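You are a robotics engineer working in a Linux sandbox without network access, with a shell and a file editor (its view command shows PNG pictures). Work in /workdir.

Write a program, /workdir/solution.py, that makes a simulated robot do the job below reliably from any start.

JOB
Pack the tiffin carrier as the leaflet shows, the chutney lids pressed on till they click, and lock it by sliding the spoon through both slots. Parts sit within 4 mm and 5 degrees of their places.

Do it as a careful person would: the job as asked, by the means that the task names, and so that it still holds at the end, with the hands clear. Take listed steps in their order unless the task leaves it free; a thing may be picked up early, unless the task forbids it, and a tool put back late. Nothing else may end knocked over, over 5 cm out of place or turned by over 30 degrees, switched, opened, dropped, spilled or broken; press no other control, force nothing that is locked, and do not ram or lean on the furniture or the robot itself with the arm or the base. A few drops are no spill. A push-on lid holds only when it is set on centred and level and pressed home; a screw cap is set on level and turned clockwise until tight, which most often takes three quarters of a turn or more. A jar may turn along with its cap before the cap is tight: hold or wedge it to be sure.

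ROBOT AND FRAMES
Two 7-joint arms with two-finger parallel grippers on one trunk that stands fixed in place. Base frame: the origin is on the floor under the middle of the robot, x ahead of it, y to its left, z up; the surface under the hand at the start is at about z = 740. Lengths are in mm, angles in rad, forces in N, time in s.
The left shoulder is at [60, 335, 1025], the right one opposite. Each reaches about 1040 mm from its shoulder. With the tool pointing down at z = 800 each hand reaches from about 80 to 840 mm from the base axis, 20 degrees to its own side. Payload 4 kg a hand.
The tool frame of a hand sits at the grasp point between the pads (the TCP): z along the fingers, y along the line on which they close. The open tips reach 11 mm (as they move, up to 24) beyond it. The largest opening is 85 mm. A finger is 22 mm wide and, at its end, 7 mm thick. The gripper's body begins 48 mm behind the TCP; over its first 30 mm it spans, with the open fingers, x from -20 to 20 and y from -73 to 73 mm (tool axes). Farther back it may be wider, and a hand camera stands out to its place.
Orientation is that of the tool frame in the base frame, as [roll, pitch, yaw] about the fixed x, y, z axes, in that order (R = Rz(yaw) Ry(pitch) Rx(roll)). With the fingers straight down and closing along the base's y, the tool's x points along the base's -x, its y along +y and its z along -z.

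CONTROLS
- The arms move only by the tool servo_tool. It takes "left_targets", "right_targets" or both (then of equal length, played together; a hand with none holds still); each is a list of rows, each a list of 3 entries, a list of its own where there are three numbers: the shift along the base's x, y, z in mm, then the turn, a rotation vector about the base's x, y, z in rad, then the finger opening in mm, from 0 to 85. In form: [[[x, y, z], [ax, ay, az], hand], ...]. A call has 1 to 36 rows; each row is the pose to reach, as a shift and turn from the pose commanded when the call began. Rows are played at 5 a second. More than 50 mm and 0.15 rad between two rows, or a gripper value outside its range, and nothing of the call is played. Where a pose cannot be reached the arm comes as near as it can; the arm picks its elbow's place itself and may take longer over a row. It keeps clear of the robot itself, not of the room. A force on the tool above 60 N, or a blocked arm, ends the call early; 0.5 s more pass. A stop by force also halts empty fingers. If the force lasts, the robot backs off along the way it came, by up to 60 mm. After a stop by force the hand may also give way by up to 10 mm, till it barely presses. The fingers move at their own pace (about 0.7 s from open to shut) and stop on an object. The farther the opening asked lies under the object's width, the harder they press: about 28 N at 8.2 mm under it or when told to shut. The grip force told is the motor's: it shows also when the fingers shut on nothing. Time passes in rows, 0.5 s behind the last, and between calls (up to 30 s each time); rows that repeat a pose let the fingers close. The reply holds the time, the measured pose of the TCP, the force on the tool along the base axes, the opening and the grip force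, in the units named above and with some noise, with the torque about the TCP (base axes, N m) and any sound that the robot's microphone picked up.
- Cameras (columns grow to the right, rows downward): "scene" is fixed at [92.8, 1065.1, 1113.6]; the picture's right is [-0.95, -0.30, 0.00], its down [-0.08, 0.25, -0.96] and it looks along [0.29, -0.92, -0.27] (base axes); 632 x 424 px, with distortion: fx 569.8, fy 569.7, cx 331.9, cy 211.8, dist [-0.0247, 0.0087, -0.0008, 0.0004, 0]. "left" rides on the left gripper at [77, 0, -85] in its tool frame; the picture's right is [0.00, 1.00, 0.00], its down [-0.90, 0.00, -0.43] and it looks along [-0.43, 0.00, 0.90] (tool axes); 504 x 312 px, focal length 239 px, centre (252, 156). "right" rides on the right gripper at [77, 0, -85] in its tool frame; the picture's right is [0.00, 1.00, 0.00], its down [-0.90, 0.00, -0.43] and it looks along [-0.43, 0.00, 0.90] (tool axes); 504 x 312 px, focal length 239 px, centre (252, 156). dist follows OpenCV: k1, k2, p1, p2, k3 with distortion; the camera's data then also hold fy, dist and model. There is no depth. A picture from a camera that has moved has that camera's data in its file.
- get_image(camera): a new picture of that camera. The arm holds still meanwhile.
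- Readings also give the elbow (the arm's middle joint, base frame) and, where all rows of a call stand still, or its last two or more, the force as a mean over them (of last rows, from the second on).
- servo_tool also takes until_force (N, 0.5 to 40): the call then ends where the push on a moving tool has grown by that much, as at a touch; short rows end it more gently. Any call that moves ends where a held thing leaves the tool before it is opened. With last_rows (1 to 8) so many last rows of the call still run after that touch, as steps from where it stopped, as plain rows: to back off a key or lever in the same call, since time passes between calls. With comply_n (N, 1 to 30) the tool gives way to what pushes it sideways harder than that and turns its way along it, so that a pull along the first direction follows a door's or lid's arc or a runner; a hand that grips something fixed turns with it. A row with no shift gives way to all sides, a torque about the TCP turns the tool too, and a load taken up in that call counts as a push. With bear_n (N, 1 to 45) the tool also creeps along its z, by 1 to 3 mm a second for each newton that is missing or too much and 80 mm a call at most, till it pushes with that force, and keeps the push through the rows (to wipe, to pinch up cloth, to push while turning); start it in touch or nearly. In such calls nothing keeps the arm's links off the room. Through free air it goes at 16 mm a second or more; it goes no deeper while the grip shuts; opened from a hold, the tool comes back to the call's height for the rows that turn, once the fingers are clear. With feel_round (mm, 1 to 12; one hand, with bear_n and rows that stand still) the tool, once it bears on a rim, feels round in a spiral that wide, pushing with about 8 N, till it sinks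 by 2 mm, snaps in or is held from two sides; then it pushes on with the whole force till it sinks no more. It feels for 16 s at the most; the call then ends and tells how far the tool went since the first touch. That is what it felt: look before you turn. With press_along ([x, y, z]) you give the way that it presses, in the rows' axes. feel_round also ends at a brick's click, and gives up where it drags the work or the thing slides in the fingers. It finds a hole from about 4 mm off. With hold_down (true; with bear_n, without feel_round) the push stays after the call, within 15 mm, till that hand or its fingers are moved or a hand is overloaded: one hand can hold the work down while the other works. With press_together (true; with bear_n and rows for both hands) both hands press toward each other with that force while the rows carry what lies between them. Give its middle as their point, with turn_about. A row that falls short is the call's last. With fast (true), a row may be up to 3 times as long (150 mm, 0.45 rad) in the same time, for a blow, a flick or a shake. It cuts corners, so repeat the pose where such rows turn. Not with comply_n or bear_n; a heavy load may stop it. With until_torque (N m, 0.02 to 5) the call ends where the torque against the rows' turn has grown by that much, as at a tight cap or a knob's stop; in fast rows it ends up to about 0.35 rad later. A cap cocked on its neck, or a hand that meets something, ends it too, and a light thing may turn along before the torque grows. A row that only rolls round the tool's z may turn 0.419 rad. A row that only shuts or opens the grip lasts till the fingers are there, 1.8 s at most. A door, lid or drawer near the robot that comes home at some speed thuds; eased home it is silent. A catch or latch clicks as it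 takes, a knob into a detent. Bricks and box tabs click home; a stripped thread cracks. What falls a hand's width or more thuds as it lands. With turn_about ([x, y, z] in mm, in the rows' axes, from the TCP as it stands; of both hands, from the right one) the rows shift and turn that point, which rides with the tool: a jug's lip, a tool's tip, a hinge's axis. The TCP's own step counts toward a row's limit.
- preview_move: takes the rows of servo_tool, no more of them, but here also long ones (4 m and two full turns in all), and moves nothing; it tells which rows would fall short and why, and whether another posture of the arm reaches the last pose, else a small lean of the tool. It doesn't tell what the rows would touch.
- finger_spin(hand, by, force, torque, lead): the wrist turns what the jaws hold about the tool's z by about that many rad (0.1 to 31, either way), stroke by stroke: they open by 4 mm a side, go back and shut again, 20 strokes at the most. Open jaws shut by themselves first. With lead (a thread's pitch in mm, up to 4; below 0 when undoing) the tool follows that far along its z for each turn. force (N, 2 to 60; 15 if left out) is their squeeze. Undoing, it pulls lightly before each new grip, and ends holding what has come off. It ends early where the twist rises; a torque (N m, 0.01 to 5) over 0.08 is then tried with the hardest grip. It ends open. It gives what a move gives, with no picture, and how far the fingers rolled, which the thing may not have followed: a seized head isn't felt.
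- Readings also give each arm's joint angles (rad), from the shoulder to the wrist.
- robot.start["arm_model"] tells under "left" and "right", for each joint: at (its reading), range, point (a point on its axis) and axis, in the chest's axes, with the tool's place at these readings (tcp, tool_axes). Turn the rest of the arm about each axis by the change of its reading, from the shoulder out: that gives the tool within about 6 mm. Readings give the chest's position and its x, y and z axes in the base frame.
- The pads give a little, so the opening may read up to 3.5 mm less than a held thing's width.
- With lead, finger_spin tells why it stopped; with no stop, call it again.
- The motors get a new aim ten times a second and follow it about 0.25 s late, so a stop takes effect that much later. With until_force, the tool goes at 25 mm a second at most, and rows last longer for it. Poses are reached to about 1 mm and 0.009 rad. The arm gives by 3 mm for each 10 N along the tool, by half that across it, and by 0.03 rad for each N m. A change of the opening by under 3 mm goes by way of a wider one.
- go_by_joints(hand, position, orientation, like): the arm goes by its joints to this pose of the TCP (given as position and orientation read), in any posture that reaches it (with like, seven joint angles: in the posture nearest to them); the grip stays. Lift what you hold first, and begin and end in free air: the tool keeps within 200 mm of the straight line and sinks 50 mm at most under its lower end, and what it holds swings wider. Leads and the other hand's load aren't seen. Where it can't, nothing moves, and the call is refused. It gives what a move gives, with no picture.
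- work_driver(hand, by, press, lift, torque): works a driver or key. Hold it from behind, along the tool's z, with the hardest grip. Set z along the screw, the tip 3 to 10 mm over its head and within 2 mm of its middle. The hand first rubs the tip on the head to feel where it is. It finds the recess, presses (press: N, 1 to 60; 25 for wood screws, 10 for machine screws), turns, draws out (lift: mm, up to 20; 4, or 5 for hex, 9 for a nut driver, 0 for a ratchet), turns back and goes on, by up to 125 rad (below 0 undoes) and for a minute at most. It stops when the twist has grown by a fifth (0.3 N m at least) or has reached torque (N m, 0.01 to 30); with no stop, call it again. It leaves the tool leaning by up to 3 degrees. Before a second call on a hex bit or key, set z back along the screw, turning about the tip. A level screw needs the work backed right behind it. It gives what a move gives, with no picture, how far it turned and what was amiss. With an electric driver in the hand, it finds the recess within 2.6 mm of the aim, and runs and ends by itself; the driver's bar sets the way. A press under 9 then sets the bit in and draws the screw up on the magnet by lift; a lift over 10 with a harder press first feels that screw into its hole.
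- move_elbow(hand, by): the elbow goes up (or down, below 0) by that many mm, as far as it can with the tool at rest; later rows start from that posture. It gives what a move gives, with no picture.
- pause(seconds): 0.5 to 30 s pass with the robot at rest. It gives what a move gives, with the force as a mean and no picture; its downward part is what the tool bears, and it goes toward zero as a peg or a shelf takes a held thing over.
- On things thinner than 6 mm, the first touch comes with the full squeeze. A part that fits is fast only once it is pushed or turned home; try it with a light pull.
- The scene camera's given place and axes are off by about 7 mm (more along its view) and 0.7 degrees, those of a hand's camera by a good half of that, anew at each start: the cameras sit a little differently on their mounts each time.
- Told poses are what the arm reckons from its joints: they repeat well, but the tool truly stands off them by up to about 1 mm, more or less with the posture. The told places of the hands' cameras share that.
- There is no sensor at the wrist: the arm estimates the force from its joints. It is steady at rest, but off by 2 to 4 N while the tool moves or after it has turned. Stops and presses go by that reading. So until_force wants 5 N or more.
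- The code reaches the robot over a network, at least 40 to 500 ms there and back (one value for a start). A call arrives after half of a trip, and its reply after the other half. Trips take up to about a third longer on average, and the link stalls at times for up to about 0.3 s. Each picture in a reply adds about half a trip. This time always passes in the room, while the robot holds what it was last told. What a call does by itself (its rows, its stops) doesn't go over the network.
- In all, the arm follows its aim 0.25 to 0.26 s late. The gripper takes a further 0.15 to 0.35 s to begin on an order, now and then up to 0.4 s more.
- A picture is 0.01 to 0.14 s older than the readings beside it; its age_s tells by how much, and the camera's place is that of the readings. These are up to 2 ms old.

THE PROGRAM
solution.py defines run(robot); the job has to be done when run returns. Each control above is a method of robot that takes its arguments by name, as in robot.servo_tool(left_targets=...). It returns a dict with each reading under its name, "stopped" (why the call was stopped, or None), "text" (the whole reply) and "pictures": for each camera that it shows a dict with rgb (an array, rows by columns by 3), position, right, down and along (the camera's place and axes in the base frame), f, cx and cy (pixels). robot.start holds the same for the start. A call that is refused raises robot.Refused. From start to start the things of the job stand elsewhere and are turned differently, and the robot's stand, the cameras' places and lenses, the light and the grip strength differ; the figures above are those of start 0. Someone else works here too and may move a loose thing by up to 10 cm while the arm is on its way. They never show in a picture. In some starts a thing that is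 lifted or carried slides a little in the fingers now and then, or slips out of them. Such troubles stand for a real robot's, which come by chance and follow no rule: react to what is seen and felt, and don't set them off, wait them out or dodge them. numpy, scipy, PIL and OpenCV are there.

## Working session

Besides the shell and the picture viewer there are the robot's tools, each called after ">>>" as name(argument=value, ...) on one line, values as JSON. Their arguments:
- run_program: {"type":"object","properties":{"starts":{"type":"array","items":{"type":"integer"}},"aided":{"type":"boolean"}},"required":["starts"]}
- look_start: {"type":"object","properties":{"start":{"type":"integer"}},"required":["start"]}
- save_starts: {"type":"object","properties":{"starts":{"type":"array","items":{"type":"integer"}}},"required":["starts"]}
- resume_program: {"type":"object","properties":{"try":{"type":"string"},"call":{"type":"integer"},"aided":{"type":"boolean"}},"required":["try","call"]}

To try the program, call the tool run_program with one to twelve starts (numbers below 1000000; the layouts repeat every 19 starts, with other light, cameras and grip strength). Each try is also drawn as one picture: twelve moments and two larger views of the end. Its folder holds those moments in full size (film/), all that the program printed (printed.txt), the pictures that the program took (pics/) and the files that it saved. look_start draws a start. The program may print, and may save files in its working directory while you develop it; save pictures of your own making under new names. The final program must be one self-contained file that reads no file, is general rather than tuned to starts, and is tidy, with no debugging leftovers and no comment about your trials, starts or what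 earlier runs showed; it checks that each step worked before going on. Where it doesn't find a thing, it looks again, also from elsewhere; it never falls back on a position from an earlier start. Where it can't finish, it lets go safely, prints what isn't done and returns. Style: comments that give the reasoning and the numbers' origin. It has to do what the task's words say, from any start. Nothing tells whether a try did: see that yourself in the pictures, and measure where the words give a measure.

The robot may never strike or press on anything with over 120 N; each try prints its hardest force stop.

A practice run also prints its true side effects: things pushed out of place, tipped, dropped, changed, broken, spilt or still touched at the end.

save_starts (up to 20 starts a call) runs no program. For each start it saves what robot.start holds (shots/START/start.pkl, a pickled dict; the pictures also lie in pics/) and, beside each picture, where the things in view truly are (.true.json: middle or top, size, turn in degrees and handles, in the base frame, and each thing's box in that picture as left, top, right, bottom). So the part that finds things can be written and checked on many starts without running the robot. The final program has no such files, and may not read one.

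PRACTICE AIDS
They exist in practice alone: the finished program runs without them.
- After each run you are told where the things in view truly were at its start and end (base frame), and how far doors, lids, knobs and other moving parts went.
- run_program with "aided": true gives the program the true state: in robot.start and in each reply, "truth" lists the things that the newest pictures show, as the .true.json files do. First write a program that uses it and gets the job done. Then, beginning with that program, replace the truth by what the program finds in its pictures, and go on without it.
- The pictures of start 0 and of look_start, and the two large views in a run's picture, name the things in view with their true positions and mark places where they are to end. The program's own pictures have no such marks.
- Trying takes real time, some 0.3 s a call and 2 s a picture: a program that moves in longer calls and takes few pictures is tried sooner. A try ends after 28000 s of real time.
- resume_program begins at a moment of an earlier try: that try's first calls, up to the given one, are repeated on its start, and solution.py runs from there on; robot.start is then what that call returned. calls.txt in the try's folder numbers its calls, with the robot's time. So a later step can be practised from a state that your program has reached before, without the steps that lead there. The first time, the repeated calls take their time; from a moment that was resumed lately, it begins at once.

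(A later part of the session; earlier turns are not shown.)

```bash
cd /workdir && cat src/h_parts.py src/i_bench.py
```

```text
# ---------------------------------------------------------------- the parts and how to hold them

ROUND = np.inf
FINGER_FLOOR = DIVIDER_TOP + 1  # how deep the fingers may go in a tin with dividers
SHOVE_PLAY = 3.5  # the gap between a pad and a pakoda before it is pushed
Grip = namedtuple("Grip", "cost hand width")  # `hand` is the tool's pose in the part's axes


def corner_drop(pitch, aside):
    """How far a leaning pad's lowest corner lies below a point on its lower edge."""
    return abs(np.sin(pitch)) * (11 - np.sign(pitch) * aside)


def pinch(point, width, bite, yaw, pitch=0.0, roll=0.0, cost=0.0, aside=None):
    """A grip on a point with the pads' lowest corner `bite` below it. The point lies `aside`
    of the pads' middle; if they lean, then toward that corner."""
    if aside is None:
        aside = np.clip(15 * pitch, -6, 6)
    depth = (bite - corner_drop(pitch, aside)) / np.cos(pitch)
    hand = hand_pose(point, yaw, pitch, roll) @ Pose([-aside, 0, depth - tip_reach(width)])
    return Grip(cost + (pitch / (18 * DEG)) ** 2 + (roll / (7 * DEG)) ** 2, hand, width)


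def angles(limit, step):
    return np.arange(-limit, limit + 1, step) * DEG


def tin_grips():
    """By the wall, a quarter turn from the lugs, so that the hand clears the uprights."""
    wall = (TIN_RADIUS + TIN_BORE) / 2
    return [pinch((0, y, TIN_HEIGHT - 12), TIN_RADIUS - TIN_BORE, 16, yaw, pitch, cost=10 * abs(pitch), aside=0)
            for y in (-wall, wall) for yaw in (0, np.pi) for pitch in angles(20, 10)]


def dome_pinch(edge, yaw, pitch, aside, cost, play=0.0):
    """A grip on a pakoda with the pads' lower edges, which pass its middle `edge` above its foot."""
    across, along = np.hypot(15 * np.cos(yaw), 17 * np.sin(yaw)), np.hypot(17 * np.cos(yaw), 15 * np.sin(yaw))
    half = across * np.sqrt(1 - edge ** 2 / (24 ** 2 + (along * np.tan(pitch)) ** 2))
    return pinch(edge * Z, 2 * (half + play), corner_drop(pitch, aside), yaw, pitch, cost=cost, aside=aside)


def pakoda_grips():
    """As high as will hold, since the dividers stop the fingers and it drops the rest of the way;
    above 11 mm the dome is squeezed out. Inside the tin's wall the fingers only fit across its
    short side, or nearly; the other grips are for setting it aside."""
    skews = [(skew, 7.5, (-4, 0, 4)) for skew in angles(15, 5)]
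    skews += [(skew * DEG, 15, [0]) for skew in (-75, -60, -45, -30, 30, 45, 60, 75, 90)]
    return [dome_pinch(edge, side + skew, pitch, aside,
                       min(3, (skew / (8 * DEG)) ** 2) + (aside / 5) ** 2 + 12 * (edge > 8))
            for side in (0, np.pi) for edge in (10.5, 7.5, 5.5) for skew, step, asides in skews
            for pitch in angles(45, step) for aside in asides if aside * pitch >= 0]


def pakoda_shoves():
    """Only its crown stands above the dividers, and that is too round to pinch. So a pad pushes
    it, along y: the fingers stand astride of it, or shut behind it."""
    crown = FINGER_FLOOR - TIN_FLOOR
    astride = [dome_pinch(crown + corner_drop(pitch, aside), yaw, pitch, aside, (aside / 5) ** 2, SHOVE_PLAY)
               for yaw in (0, np.pi) for pitch in angles(22.5, 7.5) for aside in (-4, 0, 4)]
    behind = [pinch((0, -13 - SHOVE_PLAY, crown + corner_drop(pitch, aside)), 0, corner_drop(pitch, aside),
                    yaw, pitch, roll, 2, aside)
              for yaw, aside in ((np.pi / 2, -11), (-np.pi / 2, 11)) for pitch in angles(8, 4) for roll in angles(8, 4)]
    return astride + behind


def egg_grips(bite):
    """End to end, or nearly: beside an egg the tin has no room for a finger."""
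    return [pinch((0, 0, 0), 2 * np.hypot(20.5 * np.sin(skew), 27 * np.cos(skew)), bite, side + skew, pitch, roll,
                  (skew / (20 * DEG)) ** 2)
            for side in (-np.pi / 2, np.pi / 2) for skew in angles(80, 10) for pitch in angles(24, 8)
            for roll in angles(10, 5) if abs(skew) < 45 * DEG or not roll]


def spoon_grips():
    """Close to the bowl, so that the tip gets through both slots before the fingers meet the
    upright. There a rest leaves room only for a corner of the pads. The shallow grip is for
    a spoon that lies flat."""
    ways = [(67.5, 8, 30, 0), (67.5, 7, 25, 5), (67.5, 6, 20, 10), (67.5, 4.8, 15, 20), (54, 3, 0, 40)]
    return [pinch(x * X, 2 * BAR_HALF_WIDTH, bite, yaw, side * lean * DEG,
                  aside=side * 11 * np.sign(lean), cost=cost + 4 * yaw)
            for x, bite, lean, cost in ways for yaw, side in ((0, -1), (np.pi, 1))]


def round_grips(radius, z, bite, most_pitch):
    return [pinch(z * Z, 2 * radius, bite, 0, pitch, cost=8 * abs(pitch)) for pitch in angles(most_pitch, 8)]


class Part:
    """One loose thing: its looks, its shape, the ways to hold it and where it was last seen.

    `turns` is the number of yaws in which it looks the same.
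    `squeeze` is the force to hold it with; `nudges` are the ways to shift it within a tin.
    """

    def __init__(self, name, surface, turns, grips=(), model=None, tint=None, squeeze=30.0, nudges=()):
        self.name, self.surface, self.turns, self.squeeze = name, surface, turns, squeeze
        self.model, self.tint = model or silhouette(surface), TINTS.get(tint)
        self.grips, self.nudges = (sorted(ways, key=lambda grip: grip.cost) for ways in (grips, nudges or grips))
        self.spins = [Pose.flat((0, 0, 0), yaw) for yaw in (angles(180, 15)[1:] if turns == ROUND else [0])]
        self.radius = apart(surface, 0).max()
        self.bottom, self.top = surface[:, 2].min(), surface[:, 2].max()
        self.least_score = 0.4 if tint else 0.15
        self.finger_floor = 0.0  # of a tin: how deep the fingers may go in it
        self.failed_grips = []
        self.pose = None

    def shown_in(self, views, pose):
        """Those of the views that would show most of it at this pose, prepared for its tint."""
        views = [view for view in views if view.sees(pose @ self.surface[::7]).mean() > 0.3]
        return [view.tinted(self.tint) for view in views] if self.tint else views

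    def sight(self, views, guess, span, sweep, rise=0.2):
        """Search within `span` and `sweep` of a guess, then refine. Returns pose and score."""
        views = self.shown_in(views, guess)
        if not views:
            return guess, 0.0
        step = 2.0
        sweep = min(sweep, np.pi / self.turns)
        yaws = np.linspace(-sweep, sweep, 1 + 2 * int(np.ceil(sweep * self.radius / (1.6 * step))))
        pose = search_edges(views, self.model, guess, span, step, yaws)[0]
        return self.refine(views, pose, [4, 4, rise, 0.001, 0.001, 0.001 if self.turns == ROUND else 0.1])

    def refine(self, views, guess, slack):
        pose = fit_edges(views, self.model, guess, slack)
        return pose, search_edges(views, self.model, pose, 0, 1.0, blur=1.0)[1]

    def sight_leaning(self, view, pose, score):
        """A steel part that was dropped may lean on something. Improve on a level sighting, if so."""
        leaning = pose
        for _ in range(2):
            leaning, better = self.refine([view], leaning, [3, 3, 8, 0.15, 0.15, 0.03])
        if better > score + 0.03 and leaning.tilt > 3 * DEG and leaning.p[2] > pose.p[2] + 1:
            return leaning, better
        return pose, score

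    def colouring(self, view, pose):
        """How much of its tint shows where it would be at this pose, from 0 to 1."""
        inside = view.covered(pose @ self.surface) & view.clear > 0
        return view.tinted(self.tint).rgb[inside, 0].sum() / 120 / max(1, inside.sum())

    def sight_held(self, view, guess):
        """Like `sight`, between the fingers, where it may have slid down. They shade a coloured
        part, so its plain edges count too."""
        views = [view, view.tinted(self.tint)] if self.tint else [view]
        slid = max((search_edges(views, self.model, guess + -way * Z, 0 if self.tint else 3, 1.5)
                    for way in np.arange(0, 28, 1.5)), key=score_of)[0]
        if self.model is spoon_model:  # too thin for its size to tell its height
            return self.refine(views, guess, [0.05, 0.5, 0.05, 1e-4, 1e-4, 0.02])
        if not self.tint:
            return self.refine(views, slid, [3, 3, 3, 0.05, 0.05, 0.05])
        # A small part's size tells its distance poorly, so height and place are not both left free.
        return max(self.refine(views, slid, [0.05, 0.05, 3, 0.001, 0.001, 0.001]),
                   self.refine(views, guess, [3, 3, 0.05, 0.001, 0.001, 0.001]), key=score_of)


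def make_frame():
    heights = np.arange(6, UPRIGHT_TOP + 1, 4.0)
    halves = np.interp(heights, [197, UPRIGHT_TOP], [UPRIGHT_HALF, 4])
    uprights = [(x, half * share, z) for z, half in zip(heights, halves)
                for share in (0, 0.5, 1) for x in (UPRIGHT_IN, UPRIGHT_OUT)]
    surface = np.concatenate([np.unique(mirrored([uprights], X, Y), axis=0), lathe((FRAME_RADIUS, 8))])
    return Part("frame", surface, 2, model=frame_model)


def make_tin(colour):
    wall = lathe(*[(TIN_BORE, z) for z in (26, 36, 46, TIN_HEIGHT)],
                 *[(TIN_RADIUS, z) for z in (0, 14, 28, 42, TIN_HEIGHT)])
    tin = Part(colour + " tin", np.concatenate([wall, lug_edges(LUG_TOP)[::2, 0]]), 2, tin_grips(), tin_model(colour))
    tin.finger_floor = FINGER_FLOOR if DIVIDERS[colour] else 0.0
    return tin


def make_cover():
    surface = np.concatenate([lathe((TIN_RADIUS, 0), (TIN_RADIUS, COVER_TOP), (KNOB_RADIUS, KNOB_TOP)),
                              lug_edges(COVER_TOP)[::2, 0]])
    grips = [pinch(15 * Z, 2 * KNOB_RADIUS, 6, yaw, pitch) for yaw in angles(180, 30)[1:] for pitch in angles(16, 8)]
    return Part("tiffin lid", surface, 2, grips, cover_model)


def make_pakoda():
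    """Food gets half the squeeze that steel does, so as not to crush it."""
    return Part("pakoda", pakoda_surface(), 1, pakoda_grips(), silhouette(PAKODA_LUMPS), "pakoda", 14, pakoda_shoves())


def make_egg():
    return Part("egg", egg_surface(), 1, egg_grips(6), tint="egg", squeeze=14, nudges=egg_grips(2))


def make_pot(colour):
    surface = lathe((20.5, 0), (22.1, 2.5), (22.2, 12), (22.3, 22), (POT_RADIUS, POT_HEIGHT))
    return Part(colour + " pot", surface, ROUND, round_grips(POT_RADIUS, 23, 8, 24), tint=colour, squeeze=18)


def make_cap(colour):
    surface = lathe((CAP_RADIUS, 0), (CAP_RADIUS, 5), (CAP_RADIUS, CAP_HEIGHT))
    return Part(colour + " pot lid", surface, ROUND, round_grips(CAP_RADIUS, 6, 4.5, 16), tint=colour)


def make_spoon():
    surface = np.concatenate([spoon_model(100 * Z)[:, 0], lathe((8, -BOWL_DEPTH)) + BOWL_X * X])
    return Part("spoon", surface, 1, spoon_grips(), spoon_model)


# ---------------------------------------------------------------- what stands where

WHITE_TRAY, RED_TRAY = (138, 148), (154, 174)  # half sizes
TO_THE_RIGHT = -np.pi / 2
CELL = 5.0  # of the height map


class Bench:
    """The things on the table, as last seen."""

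    def __init__(self):
        self.frame, self.cover, self.spoon = make_frame(), make_cover(), make_spoon()
        self.tins = {colour: make_tin(colour) for colour in DIVIDERS}
        self.pakodas = [copy.copy(pakoda) for pakoda in [make_pakoda()] * 6]
        self.eggs = [copy.copy(egg) for egg in [make_egg()] * 2]
        self.pots = {colour: make_pot(colour) for colour in ("green", "red")}
        self.caps = {colour: make_cap(colour) for colour in self.pots}
        self.loose = [*self.tins.values(), self.cover, self.spoon, *self.pakodas, *self.eggs,
                      *self.pots.values(), *self.caps.values()]
        self.packed = [self.frame]
        self.top = self.frame  # the uppermost steel part in the frame
        self.trays = {}
        self.fixed = np.zeros((0, 3))

    def obstacles(self, without):
        """Points on all things but one. The spoon's grips are made to fit beside its rests."""
        points = [part.pose @ part.surface for part in self.loose + self.packed if part.pose and part is not without]
        if self.trays and without is not self.spoon:
            points.append(self.trays[WHITE_TRAY] @ spoon_rests()[:, 0])
        return np.concatenate([self.fixed] + points)

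    def floor(self, p):
        on_tray = any((abs(pose.inv @ p)[:2] < size).all() for size, pose in self.trays.items())
        return TRAY if on_tray else TABLE

    def resting(self, part, pose):
        return Pose.flat([*pose.p[:2], self.floor(pose.p) - part.bottom], pose.yaw)

    def over_dividers(self, hand, opening):
        """A hand pose, raised so far that the fingers clear the dividers of the uppermost tin."""
        return hand + max(0, self.top.pose.p[2] + self.top.finger_floor - lowest(hand, opening)) * Z

    def heights(self, load=None, berth=0, more=None):
        """A function that tells how high things stand within 20 mm of given points.
        The frame counts as a pillar of radius `berth`."""
        def cells(points):
            return tuple(np.clip((points[:, :2] + [200, 900]) / CELL, 0, [259, 379]).astype(int).T)

        points = self.obstacles(load) if more is None else np.concatenate([self.obstacles(load), more])
        if berth and self.frame.pose:
            pillar = lathe(*[(radius, UPRIGHT_TOP) for radius in range(10, berth, 20)])
            points = np.concatenate([points, self.frame.pose @ pillar])
        grid = np.full((260, 380), TRAY + TIN_HEIGHT)  # as high as a tin, should one have been moved
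        np.maximum.at(grid, cells(points), points[:, 2])
        grid = cv2.dilate(grid, np.ones((9, 9)))
        return lambda points: grid[cells(points)]

    def note_trays(self, views):
        for size in (WHITE_TRAY, RED_TRAY):
            rim = tray_rim(*size)
            edges = np.concatenate([rim, egg_cradles()]) if size == WHITE_TRAY else rim
            surface = np.concatenate([edges, tray_rim(*np.add(size, 2)), tray_rim(*np.add(size, -2))])[:, 0]
            tray = Part("tray", surface, 1, model=lambda eye: edges[::5])
            guesses = [Pose.flat(p + TABLE * Z, yaw) for yaw in angles(4, 4)
                       for p in find_anywhere(views, Pose.flat(TABLE * Z, yaw) @ rim, 1)]
            self.trays[size] = max((tray.sight(views, guess, 6, 2 * DEG) for guess in guesses), key=score_of)[0]
            self.fixed = np.concatenate([self.fixed, self.trays[size] @ tray.surface])

    def note_leaflet(self, views, sheet):
        """The sheet is 460 wide, and stands where the views agree on what its plane shows."""
        pitch = 4
        flats = [flatten(view, sheet, pitch) for view in views]
        agreement = sum((a * b * m * n)[:60].sum(0) for (a, m), (b, n) in itertools.combinations(flats, 2))
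        agreement = np.minimum(agreement / np.percentile(agreement, 70), 1)
        first = np.convolve(agreement, np.ones(460 // pitch), "valid").argmax()
        cells = np.dstack(np.meshgrid(np.arange(first - 6, first + 460 // pitch + 6, 2), np.arange(0, 78, 2)))
        self.fixed = np.concatenate([self.fixed, sheet_points(sheet, cells, pitch).reshape(-1, 3)])

    def note_all(self, views):
        self.note_steel(views)
        self.note_coloured(views)
        if self.spoon in self.loose:
            self.note_spoon(views)

    def note_steel(self, views):
        """Find the frame with what is packed in it, and the tins and lid that are still loose."""
        def sightings(part, z):
            radius, height = rims.get(part, (RIM_RADIUS, RIM_Z))
            places = find_anywhere(views, ring(radius, z + height), 6)
            return [part.sight(views, Pose(p + z * Z), 4, np.pi) for p in places]

        def with_marks(part, model, found):
            """The rims look alike, so what sets a part apart counts once more."""
            return [(pose, score and score + search_edges(part.shown_in(views, pose), model, pose, 2, 1)[1])
                    for pose, score in found]

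        rims = {self.frame: (FRAME_RADIUS, FRAME_FLOOR), self.cover: (TIN_RADIUS, COVER_TOP)}
        rise = self.top.pose.p[2] - TABLE if self.top.pose else 0
        stacks = sightings(self.top, TABLE + rise)
        if self.top.pose:
            stacks.append(self.top.sight(views, self.top.pose, 4, 0.05))
        pose, score = max(with_marks(self.top, lambda eye: self.bare_uprights(eye) - rise * Z, stacks), key=score_of)
        if score < 2 * self.top.least_score:
            raise Trouble("the frame is not to be seen")
        self.shift_stack(pose)
        marks = {tin: fittings_model(colour) for colour, tin in self.tins.items()}
        marks[self.cover] = lambda eye: ring(KNOB_RADIUS, KNOB_TOP)
        found = {part: [(pose, score * (apart(pose.p, self.frame.pose.p) > 120))
                        for pose, score in with_marks(part, model, sightings(part, TRAY))]
                 for part, model in marks.items() if part in self.loose}
        choices = [choice for choice in itertools.product(*found.values())
                   if all(apart(a.p, b.p) > 100 for (a, _), (b, _) in itertools.combinations(choice, 2))]
        for part, (pose, _) in zip(found, max(choices, key=lambda choice: sum(map(score_of, choice)), default=())):
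            part.pose = facing(self.resting(part, pose), TO_THE_RIGHT)

    def bare_uprights(self, eye):
        covered = 12 if self.top is self.frame else self.top.pose.p[2] - TABLE + self.top.top
        return upright_edges(eye, min(covered, 172))

    def note_spoon(self, views):
        """The spoon lies on its rests, unless it shows clearly better somewhere else."""
        def from_bowl(eye):
            return spoon_model(eye + BOWL_X * X) - BOWL_X * X

        spoon = self.spoon
        on_rests = self.trays[WHITE_TRAY] @ Pose.flat((113, 0, REST_TOP + BAR_HALF_HEIGHT), TO_THE_RIGHT)
        pose, score = spoon.sight(views, on_rests, 4, 2 * DEG)
        found = [(pose, score + 0.1)]
        for yaw in angles(180, 20)[1:]:
            bowl = Pose.flat((TRAY + BOWL_DEPTH) * Z, yaw)
            for p in find_anywhere(views, bowl @ bowl_rim(), 3):
                shown = spoon.shown_in(views, bowl @ Pose(-BOWL_X * X) + p)
                if shown:
                    guess = search_edges(shown, from_bowl, bowl + p, 2, 2, angles(14, 1))[0] @ Pose(-BOWL_X * X)
                    found.append(spoon.sight(views, self.resting(spoon, guess), 2, 0.0))
        spoon.pose = max(found, key=score_of)[0]

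    def sightings(self, part, views, z):
        """Everything in the views that could be this coloured part standing at about this height."""
        found = []
        middle = z + (part.top - part.bottom) / 2
        for p in find_patches(views, part.tint, middle, 0.45 * part.radius, 1.3 * part.radius):
            pose, score = part.sight(views, Pose([*p[:2], z - part.bottom]), 8, np.pi, rise=2)
            inside = pose @ ring(0.55 * part.radius, 0.75 * part.top)[:, 0]
            seen = np.concatenate([sample(view.chroma, view.project(inside))[view.sees(inside)] for view in views])
            if score > 0.4 and len(seen):
                seen = seen[np.argsort(np.linalg.norm(seen, axis=1))[len(seen) // 2:]].mean(0)
                if min([*TINTS.values(), (0.08, 0.04)], key=lambda tint: apart(seen, tint)) == part.tint:
                    found.append((pose, score))
        return found

    def note_coloured(self, views):
        """Give each loose coloured part the best sighting that no other part explains better."""
        parts = [part for part in self.loose if part.tint]
        found = [(score, name, pose) for name, part in {part.name: part for part in parts}.items()
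                 for pose, score in self.sightings(part, views, TABLE + 2)
                 if apart(pose.p, self.frame.pose.p) > TIN_RADIUS + 10]
        for part in parts:
            part.pose = None
        for score, name, pose in sorted(found, key=lambda entry: -entry[0]):
            waiting = [part for part in parts if part.name == name and not part.pose]
            if waiting and all(apart(part.pose.p, pose.p) > 22 for part in parts if part.pose):
                waiting[0].pose = self.resting(waiting[0], pose)

    def note_packed(self, part):
        self.loose.remove(part)
        self.packed.append(part)

    def note_lost(self, part):
        self.packed.remove(part)
        self.loose.append(part)
        part.pose = None

    def shift_stack(self, pose):
        """The uppermost steel part was seen at this pose; all that is packed went with it."""
        pose = Pose.flat([*pose.p[:2], self.top.pose.p[2] if self.top.pose else TABLE], pose.yaw)
        if self.top.pose:
            pose = facing(pose, self.top.pose.yaw)
            shift = pose @ self.top.pose.inv
            for part in self.packed:
                part.pose = shift @ part.pose
        else:  # the frame's x, the leaflet's right, is where the spoon goes in
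            pose = facing(pose, heading(RIGHT_SHOULDER - pose.p))
        self.top.pose = pose

    def note_stack(self, views, span=8):
        """Bring the frame and its contents up to date from close views. Returns how much higher
        they show than they are, as the arm's reckoning of its own height is a little off."""
        pose, score = self.top.sight(views, self.top.pose, span, span / 100, rise=1)
        if score < self.top.least_score:
            raise Trouble("the frame is not where it was")
        self.shift_stack(pose)
        if self.top is not self.frame:
            slack = [0.5, 0.5, 0.01, 1e-4, 1e-4, 0.007]
            self.frame.pose = fit_edges(views, self.bare_uprights, self.frame.pose, slack)
        return pose.p[2] - self.top.pose.p[2]


def facing(pose, yaw):
    """Of a pose and its twin half a turn away, the one that is nearer to this yaw."""
    return pose @ Pose.flat((0, 0, 0), np.pi * (abs(wrap(pose.yaw - yaw)) > np.pi / 2))
```

```bash
cd /workdir && cat src/j_plan.py src/k_threader.py; cat dev/t26.py dev/t30.py; python dev/t26.py '014*'
```

```text
# ---------------------------------------------------------------- planning

HOVER = 50.0  # the last look is taken this far above a grip or a place

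# `take` is the hand's pose in the part's axes, `goal` the part's pose where it is let go.
Plan = namedtuple("Plan", "cost arm grip take goal")


def crowding(arm, hand, width, obstacles, lift):
    """The cost of a hand pose: 0 with room to spare, infinite if blocked or out of reach."""
    if not (arm.reaches(hand) and arm.reaches(hand + lift * Z)):
        return np.inf
    room = clearance(hand, width + 5, obstacles)
    stretched = not arm.reaches(hand.at_height(TABLE + UPRIGHT_TOP + HOVER))  # it could not pass over the frame here
    return 24 / room - 2 + 10 * stretched if room > 0.8 else np.inf


def nearby(points, p):
    return points[apart(points, p) < 120 + 0.9 * (points[:, 2] - TABLE)]


def ways_to_take(arm, part, pose, grip, obstacles):
    """(cost, hand pose in the part's axes) for each way to apply a grip."""
    floor = TABLE if pose.p[2] + part.bottom < TRAY - 2 else TRAY
    if lowest(pose @ grip.hand, grip.width) < floor:
        return [(np.inf, grip.hand)]
    changes = [failed.hand.inv @ grip.hand for failed in part.failed_grips]
    distrust = sum(12 * np.exp(-np.linalg.norm(turn_vector(change.R)) / 0.3 - abs(change.p[2]) / 3)
                   for change in changes)
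    takes = [spin @ grip.hand for spin in part.spins]
    return [(distrust + crowding(arm, pose @ take, grip.width, obstacles, HOVER + 20), take) for take in takes]


def ways_to_put(arm, part, grips, places, obstacles, finger_floor=0.0):
    """For each grip that serves: its cost, the grip, and its (cost, part pose) choices.

    The fingers stay above `finger_floor`; the part drops what is then left of the way.
    """
    obstacles, found = nearby(obstacles, places[0].p), []
    lift = max(obstacles[apart(obstacles, places[0].p) < 120, 2].max(initial=0) + 30 - places[0].p[2], HOVER + 20)
    for grip in grips:
        if found and grip.cost > min(entry[0] for entry in found) + 12:
            break
        drop = max(0, finger_floor - lowest(places[0] @ grip.hand, grip.width))
        goals = [place @ spin + drop * Z for place in places for spin in part.spins]
        goals = [(crowding(arm, goal @ grip.hand, grip.width, obstacles, lift), goal) for goal in goals]
        goals = [(grip.cost + cost + drop ** 2 / 8, goal) for cost, goal in goals if cost < np.inf]
        if goals:
            found.append((min(cost for cost, _ in goals), grip, goals))
    return sorted(found, key=lambda entry: entry[0])


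def plan_transfer(arm, part, pose, puts, obstacles):
    """The cheapest way for one arm to take the part at `pose` to one of `puts`."""
    obstacles = nearby(obstacles, pose.p)
    best = Plan(np.inf, arm, None, None, None)
    for least, grip, goals in puts:
        if least >= best.cost:
            break
        takes = [(cost, take, arm.winding(pose @ take))
                 for cost, take in ways_to_take(arm, part, pose, grip, obstacles) if least + cost < best.cost]
        for put_cost, goal in goals if takes else ():
            winding = arm.winding(goal @ grip.hand)
            for take_cost, take, first_winding in takes:
                cost = take_cost + put_cost + 0.3 * abs(winding - first_winding)
                if cost < best.cost:
                    best = Plan(cost, arm, grip, take, goal @ grip.hand @ take.inv)
    return best


def best_transfer(part, pose, puts, obstacles):
    return min((plan_transfer(arm, part, pose, puts[arm], obstacles) for arm in puts), key=lambda plan: plan.cost)


def plan_shove(arms, part, place, obstacles):
    """The easiest way to push a pakoda toward its place, if need be at an angle."""
    way = (place.p - part.pose.p) * [1, 1, 0]
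    obstacles, plans = nearby(obstacles, place.p), []
    for arm, veer, grip in itertools.product(arms, angles(49, 7), part.nudges):
        ahead = level(heading(way) + veer)
        start = Pose.flat(part.pose.p, heading(ahead) - np.pi / 2) @ grip.hand
        stroke = ahead * (way @ ahead + SHOVE_PLAY)
        cost = sum(crowding(arm, hand, grip.width - 4, obstacles, UPRIGHT_TOP) for hand in (start, start + stroke))
        plans.append(Plan(cost / 2 + grip.cost + (veer / (10 * DEG)) ** 2, arm, grip,
                          part.pose.inv @ start, part.pose + stroke))
    return min(plans, key=lambda plan: plan.cost)


def free_spots(bench, part, count=4):
    """Roomy places on the white tray, which lies between the arms."""
    spots = bench.trays[WHITE_TRAY] @ [(x, y, 4) for x in range(-90, 91, 10) for y in range(-100, 101, 10)]
    obstacles = bench.obstacles(part)
    room = np.array([apart(obstacles, spot).min() for spot in spots])
    for _ in range(count):
        spot = spots[room.argmax()]
        if room.max() > part.radius + 8:
            yield np.array([*spot[:2], TRAY - part.bottom])
        room[apart(spots, spot) < 45] = 0


def easy_grips(arm, part, obstacles, count=20):
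    obstacles = nearby(obstacles, part.pose.p)
    costs = [grip.cost + min(cost for cost, _ in ways_to_take(arm, part, part.pose, grip, obstacles))
             for grip in part.grips]
    return [part.grips[k] for k in sorted(np.argsort(costs)[:count]) if costs[k] < np.inf]


def plan_move(bench, part, puts):
    """The next transfer of a part: straight to its place if one arm can do that with ease,
    else to a free spot from where it can be gripped anew."""
    obstacles = bench.obstacles(part)
    best = best_transfer(part, part.pose, puts, obstacles)
    direct, detour = True, 6.0
    easiest = min((put[0][0] for put in puts.values() if put), default=np.inf)
    if best.cost > easiest + detour and part.tint:
        total = best.cost
        grips = {arm: easy_grips(arm, part, obstacles) for arm in puts}
        yaws = [0] if part.turns == ROUND else angles(180, 45)[1:]
        for spot, yaw in itertools.product(free_spots(bench, part), yaws):
            pose = Pose.flat(spot, yaw)
            aside = {arm: ways_to_put(arm, part, grips[arm], [pose], obstacles) for arm in puts}
            plan = best_transfer(part, part.pose, aside, obstacles)
            if plan.cost + detour + easiest < total - 0.5:
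                cost = plan.cost + detour + best_transfer(part, pose, puts, obstacles).cost
                if cost < total:
                    best, total, direct = plan, cost, False
    if best.cost == np.inf:
        raise Trouble(f"no way to grip and place the {part.name}")
    return best, direct


# ---------------------------------------------------------------- threading the spoon

TIP_HOME = -92.5  # where the leaflet shows the spoon's tip, along the frame's x
# Where the tip halts on its way: before and behind each slot and the edge of the lid's knob, and between.
STATIONS = (98, 79, 66, 44, 22, 10, -15, -40, -64, -77)


def spoon_at(tip):
    """The spoon's pose in the frame, on the slots' axis with its tip at this x."""
    return Pose((tip - SPOON_TIP, 0, SLOT_Z))


class Threader:
    """The slots leave the spoon's bar 2.3 mm to each side, and a miss tips the carrier before
    it is felt. So the holding hand's camera sets the spoon straight from above, and the other
    hand's camera sets its height from the side and sees whether the carrier stays put."""

    def __init__(self, hands):
        self.hands, self.bench, self.arm = hands, hands.bench, hands.arm
        self.watcher = next(arm for arm in hands.arms if arm is not hands.arm)
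        self.frame = self.bench.frame.pose
        self.carrier = closed_carrier_model(self.frame.inv @ self.bench.cover.pose)
        self.backdrop = None  # the watcher's view without the spoon
        self.aim = Pose()  # a correction to the slots' axis, found by trying
        self.pushed = 0.0  # how far the carrier's top has moved along its x

    def hand_at(self, tip):
        return self.frame @ self.aim @ spoon_at(tip + self.pushed) @ self.arm.held.inv

    def post_watch(self):
        """Post the other hand beside the carrier. Its camera may look below the slots, which lets
        the hand hang more upright, as long as the spoon's way stays in the picture, off the fingers."""
        def shows_way(hand):
            x, y, z = ((hand @ MOUNT).inv @ self.frame @ [(-85, 0, SLOT_Z), (200, 0, SLOT_Z)]).T
            return (abs(x) < 0.92 * z).all() and (abs(y / z + 0.22) < 0.35).all()

        swept = np.concatenate([self.hand_at(tip) @ hand_points(40.0) for tip in STATIONS])
        point = self.frame @ (20, 0, SLOT_Z)
        eyes = [(abs(abs(bearing) - 105) / 8 + rise / 8 + way / 15,
                 point + way * level(self.frame.yaw + bearing * DEG) + rise * Z)
                for bearing in (*range(-145, -70, 10), *range(75, 150, 10))
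                for way in (190, 215, 240) for rise in (45, 80, 115)]
        stations = [(cost, hand) for cost, eye in eyes for below in (0, 70, 150)
                    for hand in aimed(eye, point - below * Z) if hand.tilt < 58 * DEG and shows_way(hand)]
        hand = self.hands.viewpoint([self.watcher], stations, swept)[1]
        self.watcher.set_grip(85)
        self.hands.travel(hand, arm=self.watcher)
        self.watcher.settle()
        view = self.backdrop = self.watcher.look()
        guess = search_edges([view], self.carrier, self.frame, 8, 1.0)[0]
        seen = fit_edges([view], self.carrier, guess, [3, 3, 3, 0.002, 0.002, 0.002])
        view.camera = self.frame @ seen.inv @ view.camera  # as the holding arm reckons

    def carrier_shift(self, view):
        """How far along its x the carrier's edges lie from where they do in the backdrop."""
        backdrop, shifts = self.backdrop, np.arange(-25, 8, 0.25)
        points = self.carrier(self.frame.inv @ backdrop.camera.p)[:, 0]
        was = sample(backdrop.edge_map(0.7), backdrop.project(self.frame @ points))
        now = sample(view.edge_map(0.7), backdrop.project(self.frame @ (points + shifts[:, None, None] * X)))
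        return shifts[np.linalg.norm(now - was, axis=2).sum(1).argmin()]

    def gauge_spoon(self, view):
        """Measure the height and the droop of the bar: it is the band that differs from the backdrop."""
        arm, backdrop = self.arm, self.backdrop
        spoon = arm.pose @ arm.held
        eye = spoon.inv @ backdrop.camera.p
        half = BAR_HALF_HEIGHT + BAR_HALF_WIDTH * eye[2] / abs(eye[1])
        exposure = np.median((backdrop.rgb + 1) / (view.rgb + 1), axis=(0, 1))
        change = np.linalg.norm(cv2.GaussianBlur(view.rgb * exposure - backdrop.rgb, (0, 0), 0.6), axis=2)
        xs, zs = np.arange(SPOON_TIP + 8, 55), np.arange(-60, 30, 0.25)
        strip = sample(change, backdrop.project(spoon @ (xs[:, None, None] * X + zs[:, None] * Z)))
        strip /= cv2.dilate(strip, np.ones((1, 17))) + 12  # faint and strong contrast count alike
        inside, around = (cv2.blur(strip, (2 * round(4 * reach) + 1, 1)) for reach in (half, half + 1.5))
        rises, slopes = np.meshgrid(np.arange(-12, 8, 0.25), np.arange(-0.08, 0.25, 0.002))
        cells = (rises[..., None] + slopes[..., None] * (xs - xs[-1]) - zs[0]) * 4
        scores = sample(inside - around, np.stack(np.broadcast_arrays(cells, xs - xs[0]), -1)).mean(2)
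        best = scores.argmax()
        if scores.max() < 0.04:
            raise Trouble("the spoon can't be made out from the side")
        pivot = Pose.flat((xs[-1], 0, rises.flat[best]), 0, -np.arctan(slopes.flat[best]))
        arm.held = arm.held @ pivot @ Pose(-xs[-1] * X)

    def watch(self):
        view = self.watcher.look()
        self.arm.settle()
        self.gauge_spoon(view)
        return self.carrier_shift(view)

    def advance(self, back, tip):
        """Bring the tip from one station to the next. If it pushes the carrier, draw it back and
        try it a little to the side; once through the first slot, by turning it about that."""
        arm, aim = self.arm, self.aim
        slot = Pose((UPRIGHT_IN, 0, SLOT_Z))
        for y, z in ((0, 0), (0, -1.5), (0, 1.5), (2.5, 0), (-2.5, 0), (0, -3), (0, 3)):
            swing = slot @ Pose(R=turn(np.array([0, z, -y]) / (2 * UPRIGHT_IN))) @ slot.inv
            self.aim = aim @ (Pose((0, y, z)) if back > UPRIGHT_OUT else swing)
            arm.feel_to(self.hand_at(back))
            left = arm.feel_to(self.hand_at(tip))
            if self.watch() > self.pushed - 2 and left < 2:
                return
            arm.feel_to(self.hand_at(back + 3))
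            self.pushed = self.watch()
        raise Trouble("the spoon's tip does not find the slot")

    def thread(self):
        arm = self.arm
        arm.move(self.hand_at(STATIONS[0]))
        try:
            self.watch()
            self.hands.check_load()
            for back, tip in zip(STATIONS, STATIONS[1:]):
                self.advance(back, tip)
            # On as far as the pads allow, 3 mm short of the upright.
            pads = arm.held.inv @ hand_points(arm.opening)
            arm.feel_to(self.hand_at(UPRIGHT_OUT + 3 + SPOON_TIP - pads[pads[:, 2] < 25, 0].min()))
        except Trouble:
            if arm.load:
                arm.feel_to(self.hand_at(STATIONS[0]))
            raise
        self.bench.note_packed(arm.unload())
        arm.set_grip(BOWL_WIDTH + 12)
        arm.move(arm.pose + self.frame.R @ (30 * X) + HOVER * Z, 60)


import glob,re,sys,numpy as np
for run in sorted(sum((glob.glob(f'runs/{p}') for p in sys.argv[1:]),[])):
    n=0;plan=None
    for l in open(f'{run}/log.txt'):
        if 'PLAN pakoda' in l: plan=l.split('pakoda')[1].split('goal')[0];gz=float(re.findall(r'\[([^\]]*)\]',l)[1].split()[2])-752.5;held=[];g=''
        if 'held pakoda' in l: held.append(l.split('err')[1].split(']')[1].split('dip')[0].replace(' yaw ','').replace(' ttilt ','/'))
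        if ' grip ' in l and plan and not held: g=l.split('->')[1].split('F')[0]
        if 'sight pakoda' in l and plan and not held and 'err' in l: y0=l.split('yaw')[2].split()[0]
        if 'slipped' in l and plan: print(run[5:],plan,g,'SLIP',held)
        if 'REL red' in l:
            e=re.findall(r'\(([^|]*)\|',l)
            if len(e)>n and plan: print(run[5:].replace('_start',':'),plan.replace('direct ',''),f'drop {gz:.0f}',g,'|',y0,'|',*held[::2],'->',e[-1]);plan=None
            n=len(e)
import pickle,glob,numpy as np,collections
np.set_printoptions(precision=1,suppress=True,linewidth=200)
R=[]
for f in sorted(glob.glob('runs/014_*/trials.pkl')):
    for r in pickle.load(open(f,'rb')): r['run']=f[14:15];R.append(r)
w=lambda a:(a+180)%360-180
for r in R:
    r['rot']=w(r['held'][3]-np.degrees(np.arctan2(r['heldpose'][1][1,0],r['heldpose'][1][0,0])))
    if 'after' in r:
        y=np.radians(r['held'][3]);d=np.array(r['after'][:2])-r['held'][:2];r['b']=np.array([d[0]*np.cos(y)+d[1]*np.sin(y),-d[0]*np.sin(y)+d[1]*np.cos(y),w(r['after'][3]-r['held'][3])])
if __name__=='__main__':
  print(len(R),{(r['run'],r['arm'][0],round(float(r['touch'][0]),1),r['touch'][1]) for r in R if r['touch']})
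  for r in R:
    if not r['holding'] or r['force']>17 or r['opening']<25.5: print(r['run'],r['part']%1000,r['side'],r['skew'],r['pitch'],r['edge'],'w%.1f cmd %.1f'%(r['w'],r['cmd']),r['opening'],r['force'],r['holding'],r['opening2'],r['h0'],r['h1'][2].round(1))
014:11  right 24.4 [180 -22   0]  drop 10  26.8 8.9  | 0.3 | -0.0/1  -> -0.4,-0.5 -0d t0
014:11  left 24.4 [  5 -22   0]  drop 10  27.6 14.2  | 0.6 | -1.3/1  -> 0.5,2.6 -1d t0
014:11  right 26.9 [ -5 -22   0]  drop 10  28.0 14.7  | 1.1 | 3.1/1  -> 2.5,0.0 -2d t0
014:11  left 24.3 [  0 -22   0]  drop 12  28.0 16.4  | 1.6 | -0.0/0  -> 2.4,3.3 -5d t0
014:11  right 18.0 [-10   0   0]  drop 8  27.2 14.6  | -1.3 | 1.2/0  -> 0.1,2.6 -4d t0
014:11  left 28.5 [-170    0    0]  drop 8  27.6 14.9  | -2.1 | -3.2/1  -> -0.1,0.8 4d t0
014:12  left 24.7 [180 -22   0]  drop 12  26.6 8.2  | 1.2 | 1.7/0  -> -1.3,0.2 -1d t0
014:12  left 23.4 [  0 -22   0]  drop 12  28.4 12.1  | 1.8 | -0.2/0  -> 2.1,2.9 -0d t0
014:12  left 24.2 [180 -22   0]  drop 12  26.6 8.0  | -0.5 | 0.9/5  -> 0.0,0.6 -1d t0
014:12  right 24.7 [  0 -22   0]  drop 12  28.4 9.9  | 1.3 | 1.4/0  -> 0.2,4.2 -4d t0
014:12  left 12.5 [180   0   0]  drop 8  27.7 9.9  | -2.5 | -2.0/0  -> 0.0,4.0 5d t0
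014:12  left 12.9 [0 0 0]  drop 8  27.7 11.3  | 2.8 | 1.5/0  -> 2.0,3.0 -0d t0
014:13  left 23.9 [180 -22   0]  drop 12  27.2 11.9  | 1.3 | 0.7/1  -> 1.4,1.7 -1d t0
014:13  left 23.9 [  0 -22   0]  drop 10  28.0 14.8  | 1.2 | 1.4/0  -> 1.0,3.9 -4d t0
014:13  right 27.1 [  0 -22   0]  drop 12  28.0 15.0  | 0.6 | -0.5/0  -> 3.7,1.2 -3d t0
014:13  left 26.3 [  0 -22   0]  drop 12  28.0 13.8  | 0.0 | 0.2/1  -> 2.0,2.2 -5d t0
014:13  right 17.6 [180   0   0]  drop 8  27.6 14.3  | 0.9 | 0.9/1  -> -1.0,2.7 3d t0
014:13  left 12.2 [0 0 0]  drop 8  27.6 13.9  | -0.4 | -0.5/0  -> 1.9,2.6 5d t0
014_start16  left direct 24.0 [  0 -22   0]   28.1 9.9  SLIP []
014:16  left 24.2 [175 -22   0]  drop 10  26.8 4.8  | 1.8 | 6.9/2  -> -0.6,1.0 -6d t0
014:16  left 26.8 [  0 -22   0]  drop 12  28.3 10.0  | 3.2 | -0.3/4  -> 1.4,2.9 1d t0
014:16  right 23.6 [180 -22   0]  drop 10  26.8 8.9  | 0.1 | 1.3/1  -> 1.3,0.3 -1d t0
014:16  left 23.4 [180 -22   0]  drop 12  26.8 4.8  | 1.4 | 2.1/0  -> -1.2,-0.1 -1d t0
014:16  right 12.2 [180   0   0]  drop 8  28.1 10.3  | 2.7 | 2.0/2  -> 1.3,3.3 -1d t0
014_start16  left direct 12.3 [180   0   0]   27.6 8.8  SLIP []
014:16  right 12.5 [180   0   0]  drop 8  24.4 10.7  | -156.9 | -172.3/102  -> -2.1,-4.5 -4d t108
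014:17  right 24.4 [180 -22   0]  drop 12  27.3 9.4  | 2.9 | 2.3/1  -> 3.6,1.1 -2d t0
014:17  left 25.3 [  0 -22   0]  drop 12  27.5 11.3  | 1.8 | -0.7/1  -> -0.3,4.5 1d t0
014_start17  right direct 25.2 [175 -22   0]   27.3 9.8  SLIP []
014:17  left 26.9 [175 -22   0]  drop 10  26.7 5.7  | -143.9 | -145.3/150  -> -0.2,4.6 -33d t150
014:17  left 33.7 [  0 -22   0]  drop 12  27.3 8.3  | 1.1 | -0.2/1  -> -2.1,4.4 -13d t0
014:17  left 21.4 [0 0 0]  drop 8  27.5 11.5  | -0.3 | 0.3/1  -> 0.2,3.7 3d t0
014:17  left 12.7 [0 0 0]  drop 8  27.5 11.6  | 3.4 | 2.8/1  -> -0.0,1.8 -7d t1
014:18  left 23.9 [  0 -22   0]  drop 12  28.3 9.8  | 1.4 | 0.9/0  -> 2.8,0.3 -4d t0
014:18  right 24.5 [  0 -22   0]  drop 12  28.3 10.0  | 2.6 | 1.9/1  -> 3.3,0.5 -1d t0
014:18  left 25.9 [180 -22   0]  drop 12  27.2 5.2  | 0.9 | 1.8/1  -> 0.4,1.5 -1d t0
014:18  left 24.6 [  5 -22   0]  drop 10  28.3 9.5  | -0.2 | -0.9/1  -> 1.4,1.6 -4d t0
014:18  left 12.3 [0 0 0]  drop 8  27.9 9.6  | 1.6 | 1.9/1  -> 2.0,1.4 -4d t0
014:18  left 13.9 [0 0 0]  drop 8  27.9 9.4  | 2.2 | 2.1/1  -> 2.0,1.4 -5d t0
014_start8  left direct 23.7 [  0 -22   0]   27.2 5.2  SLIP []
014:8  left 23.2 [180 -22   0]  drop 10  26.8 7.5  | 2.4 | 2.5/0  -> -0.1,-2.4 -2d t0
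```

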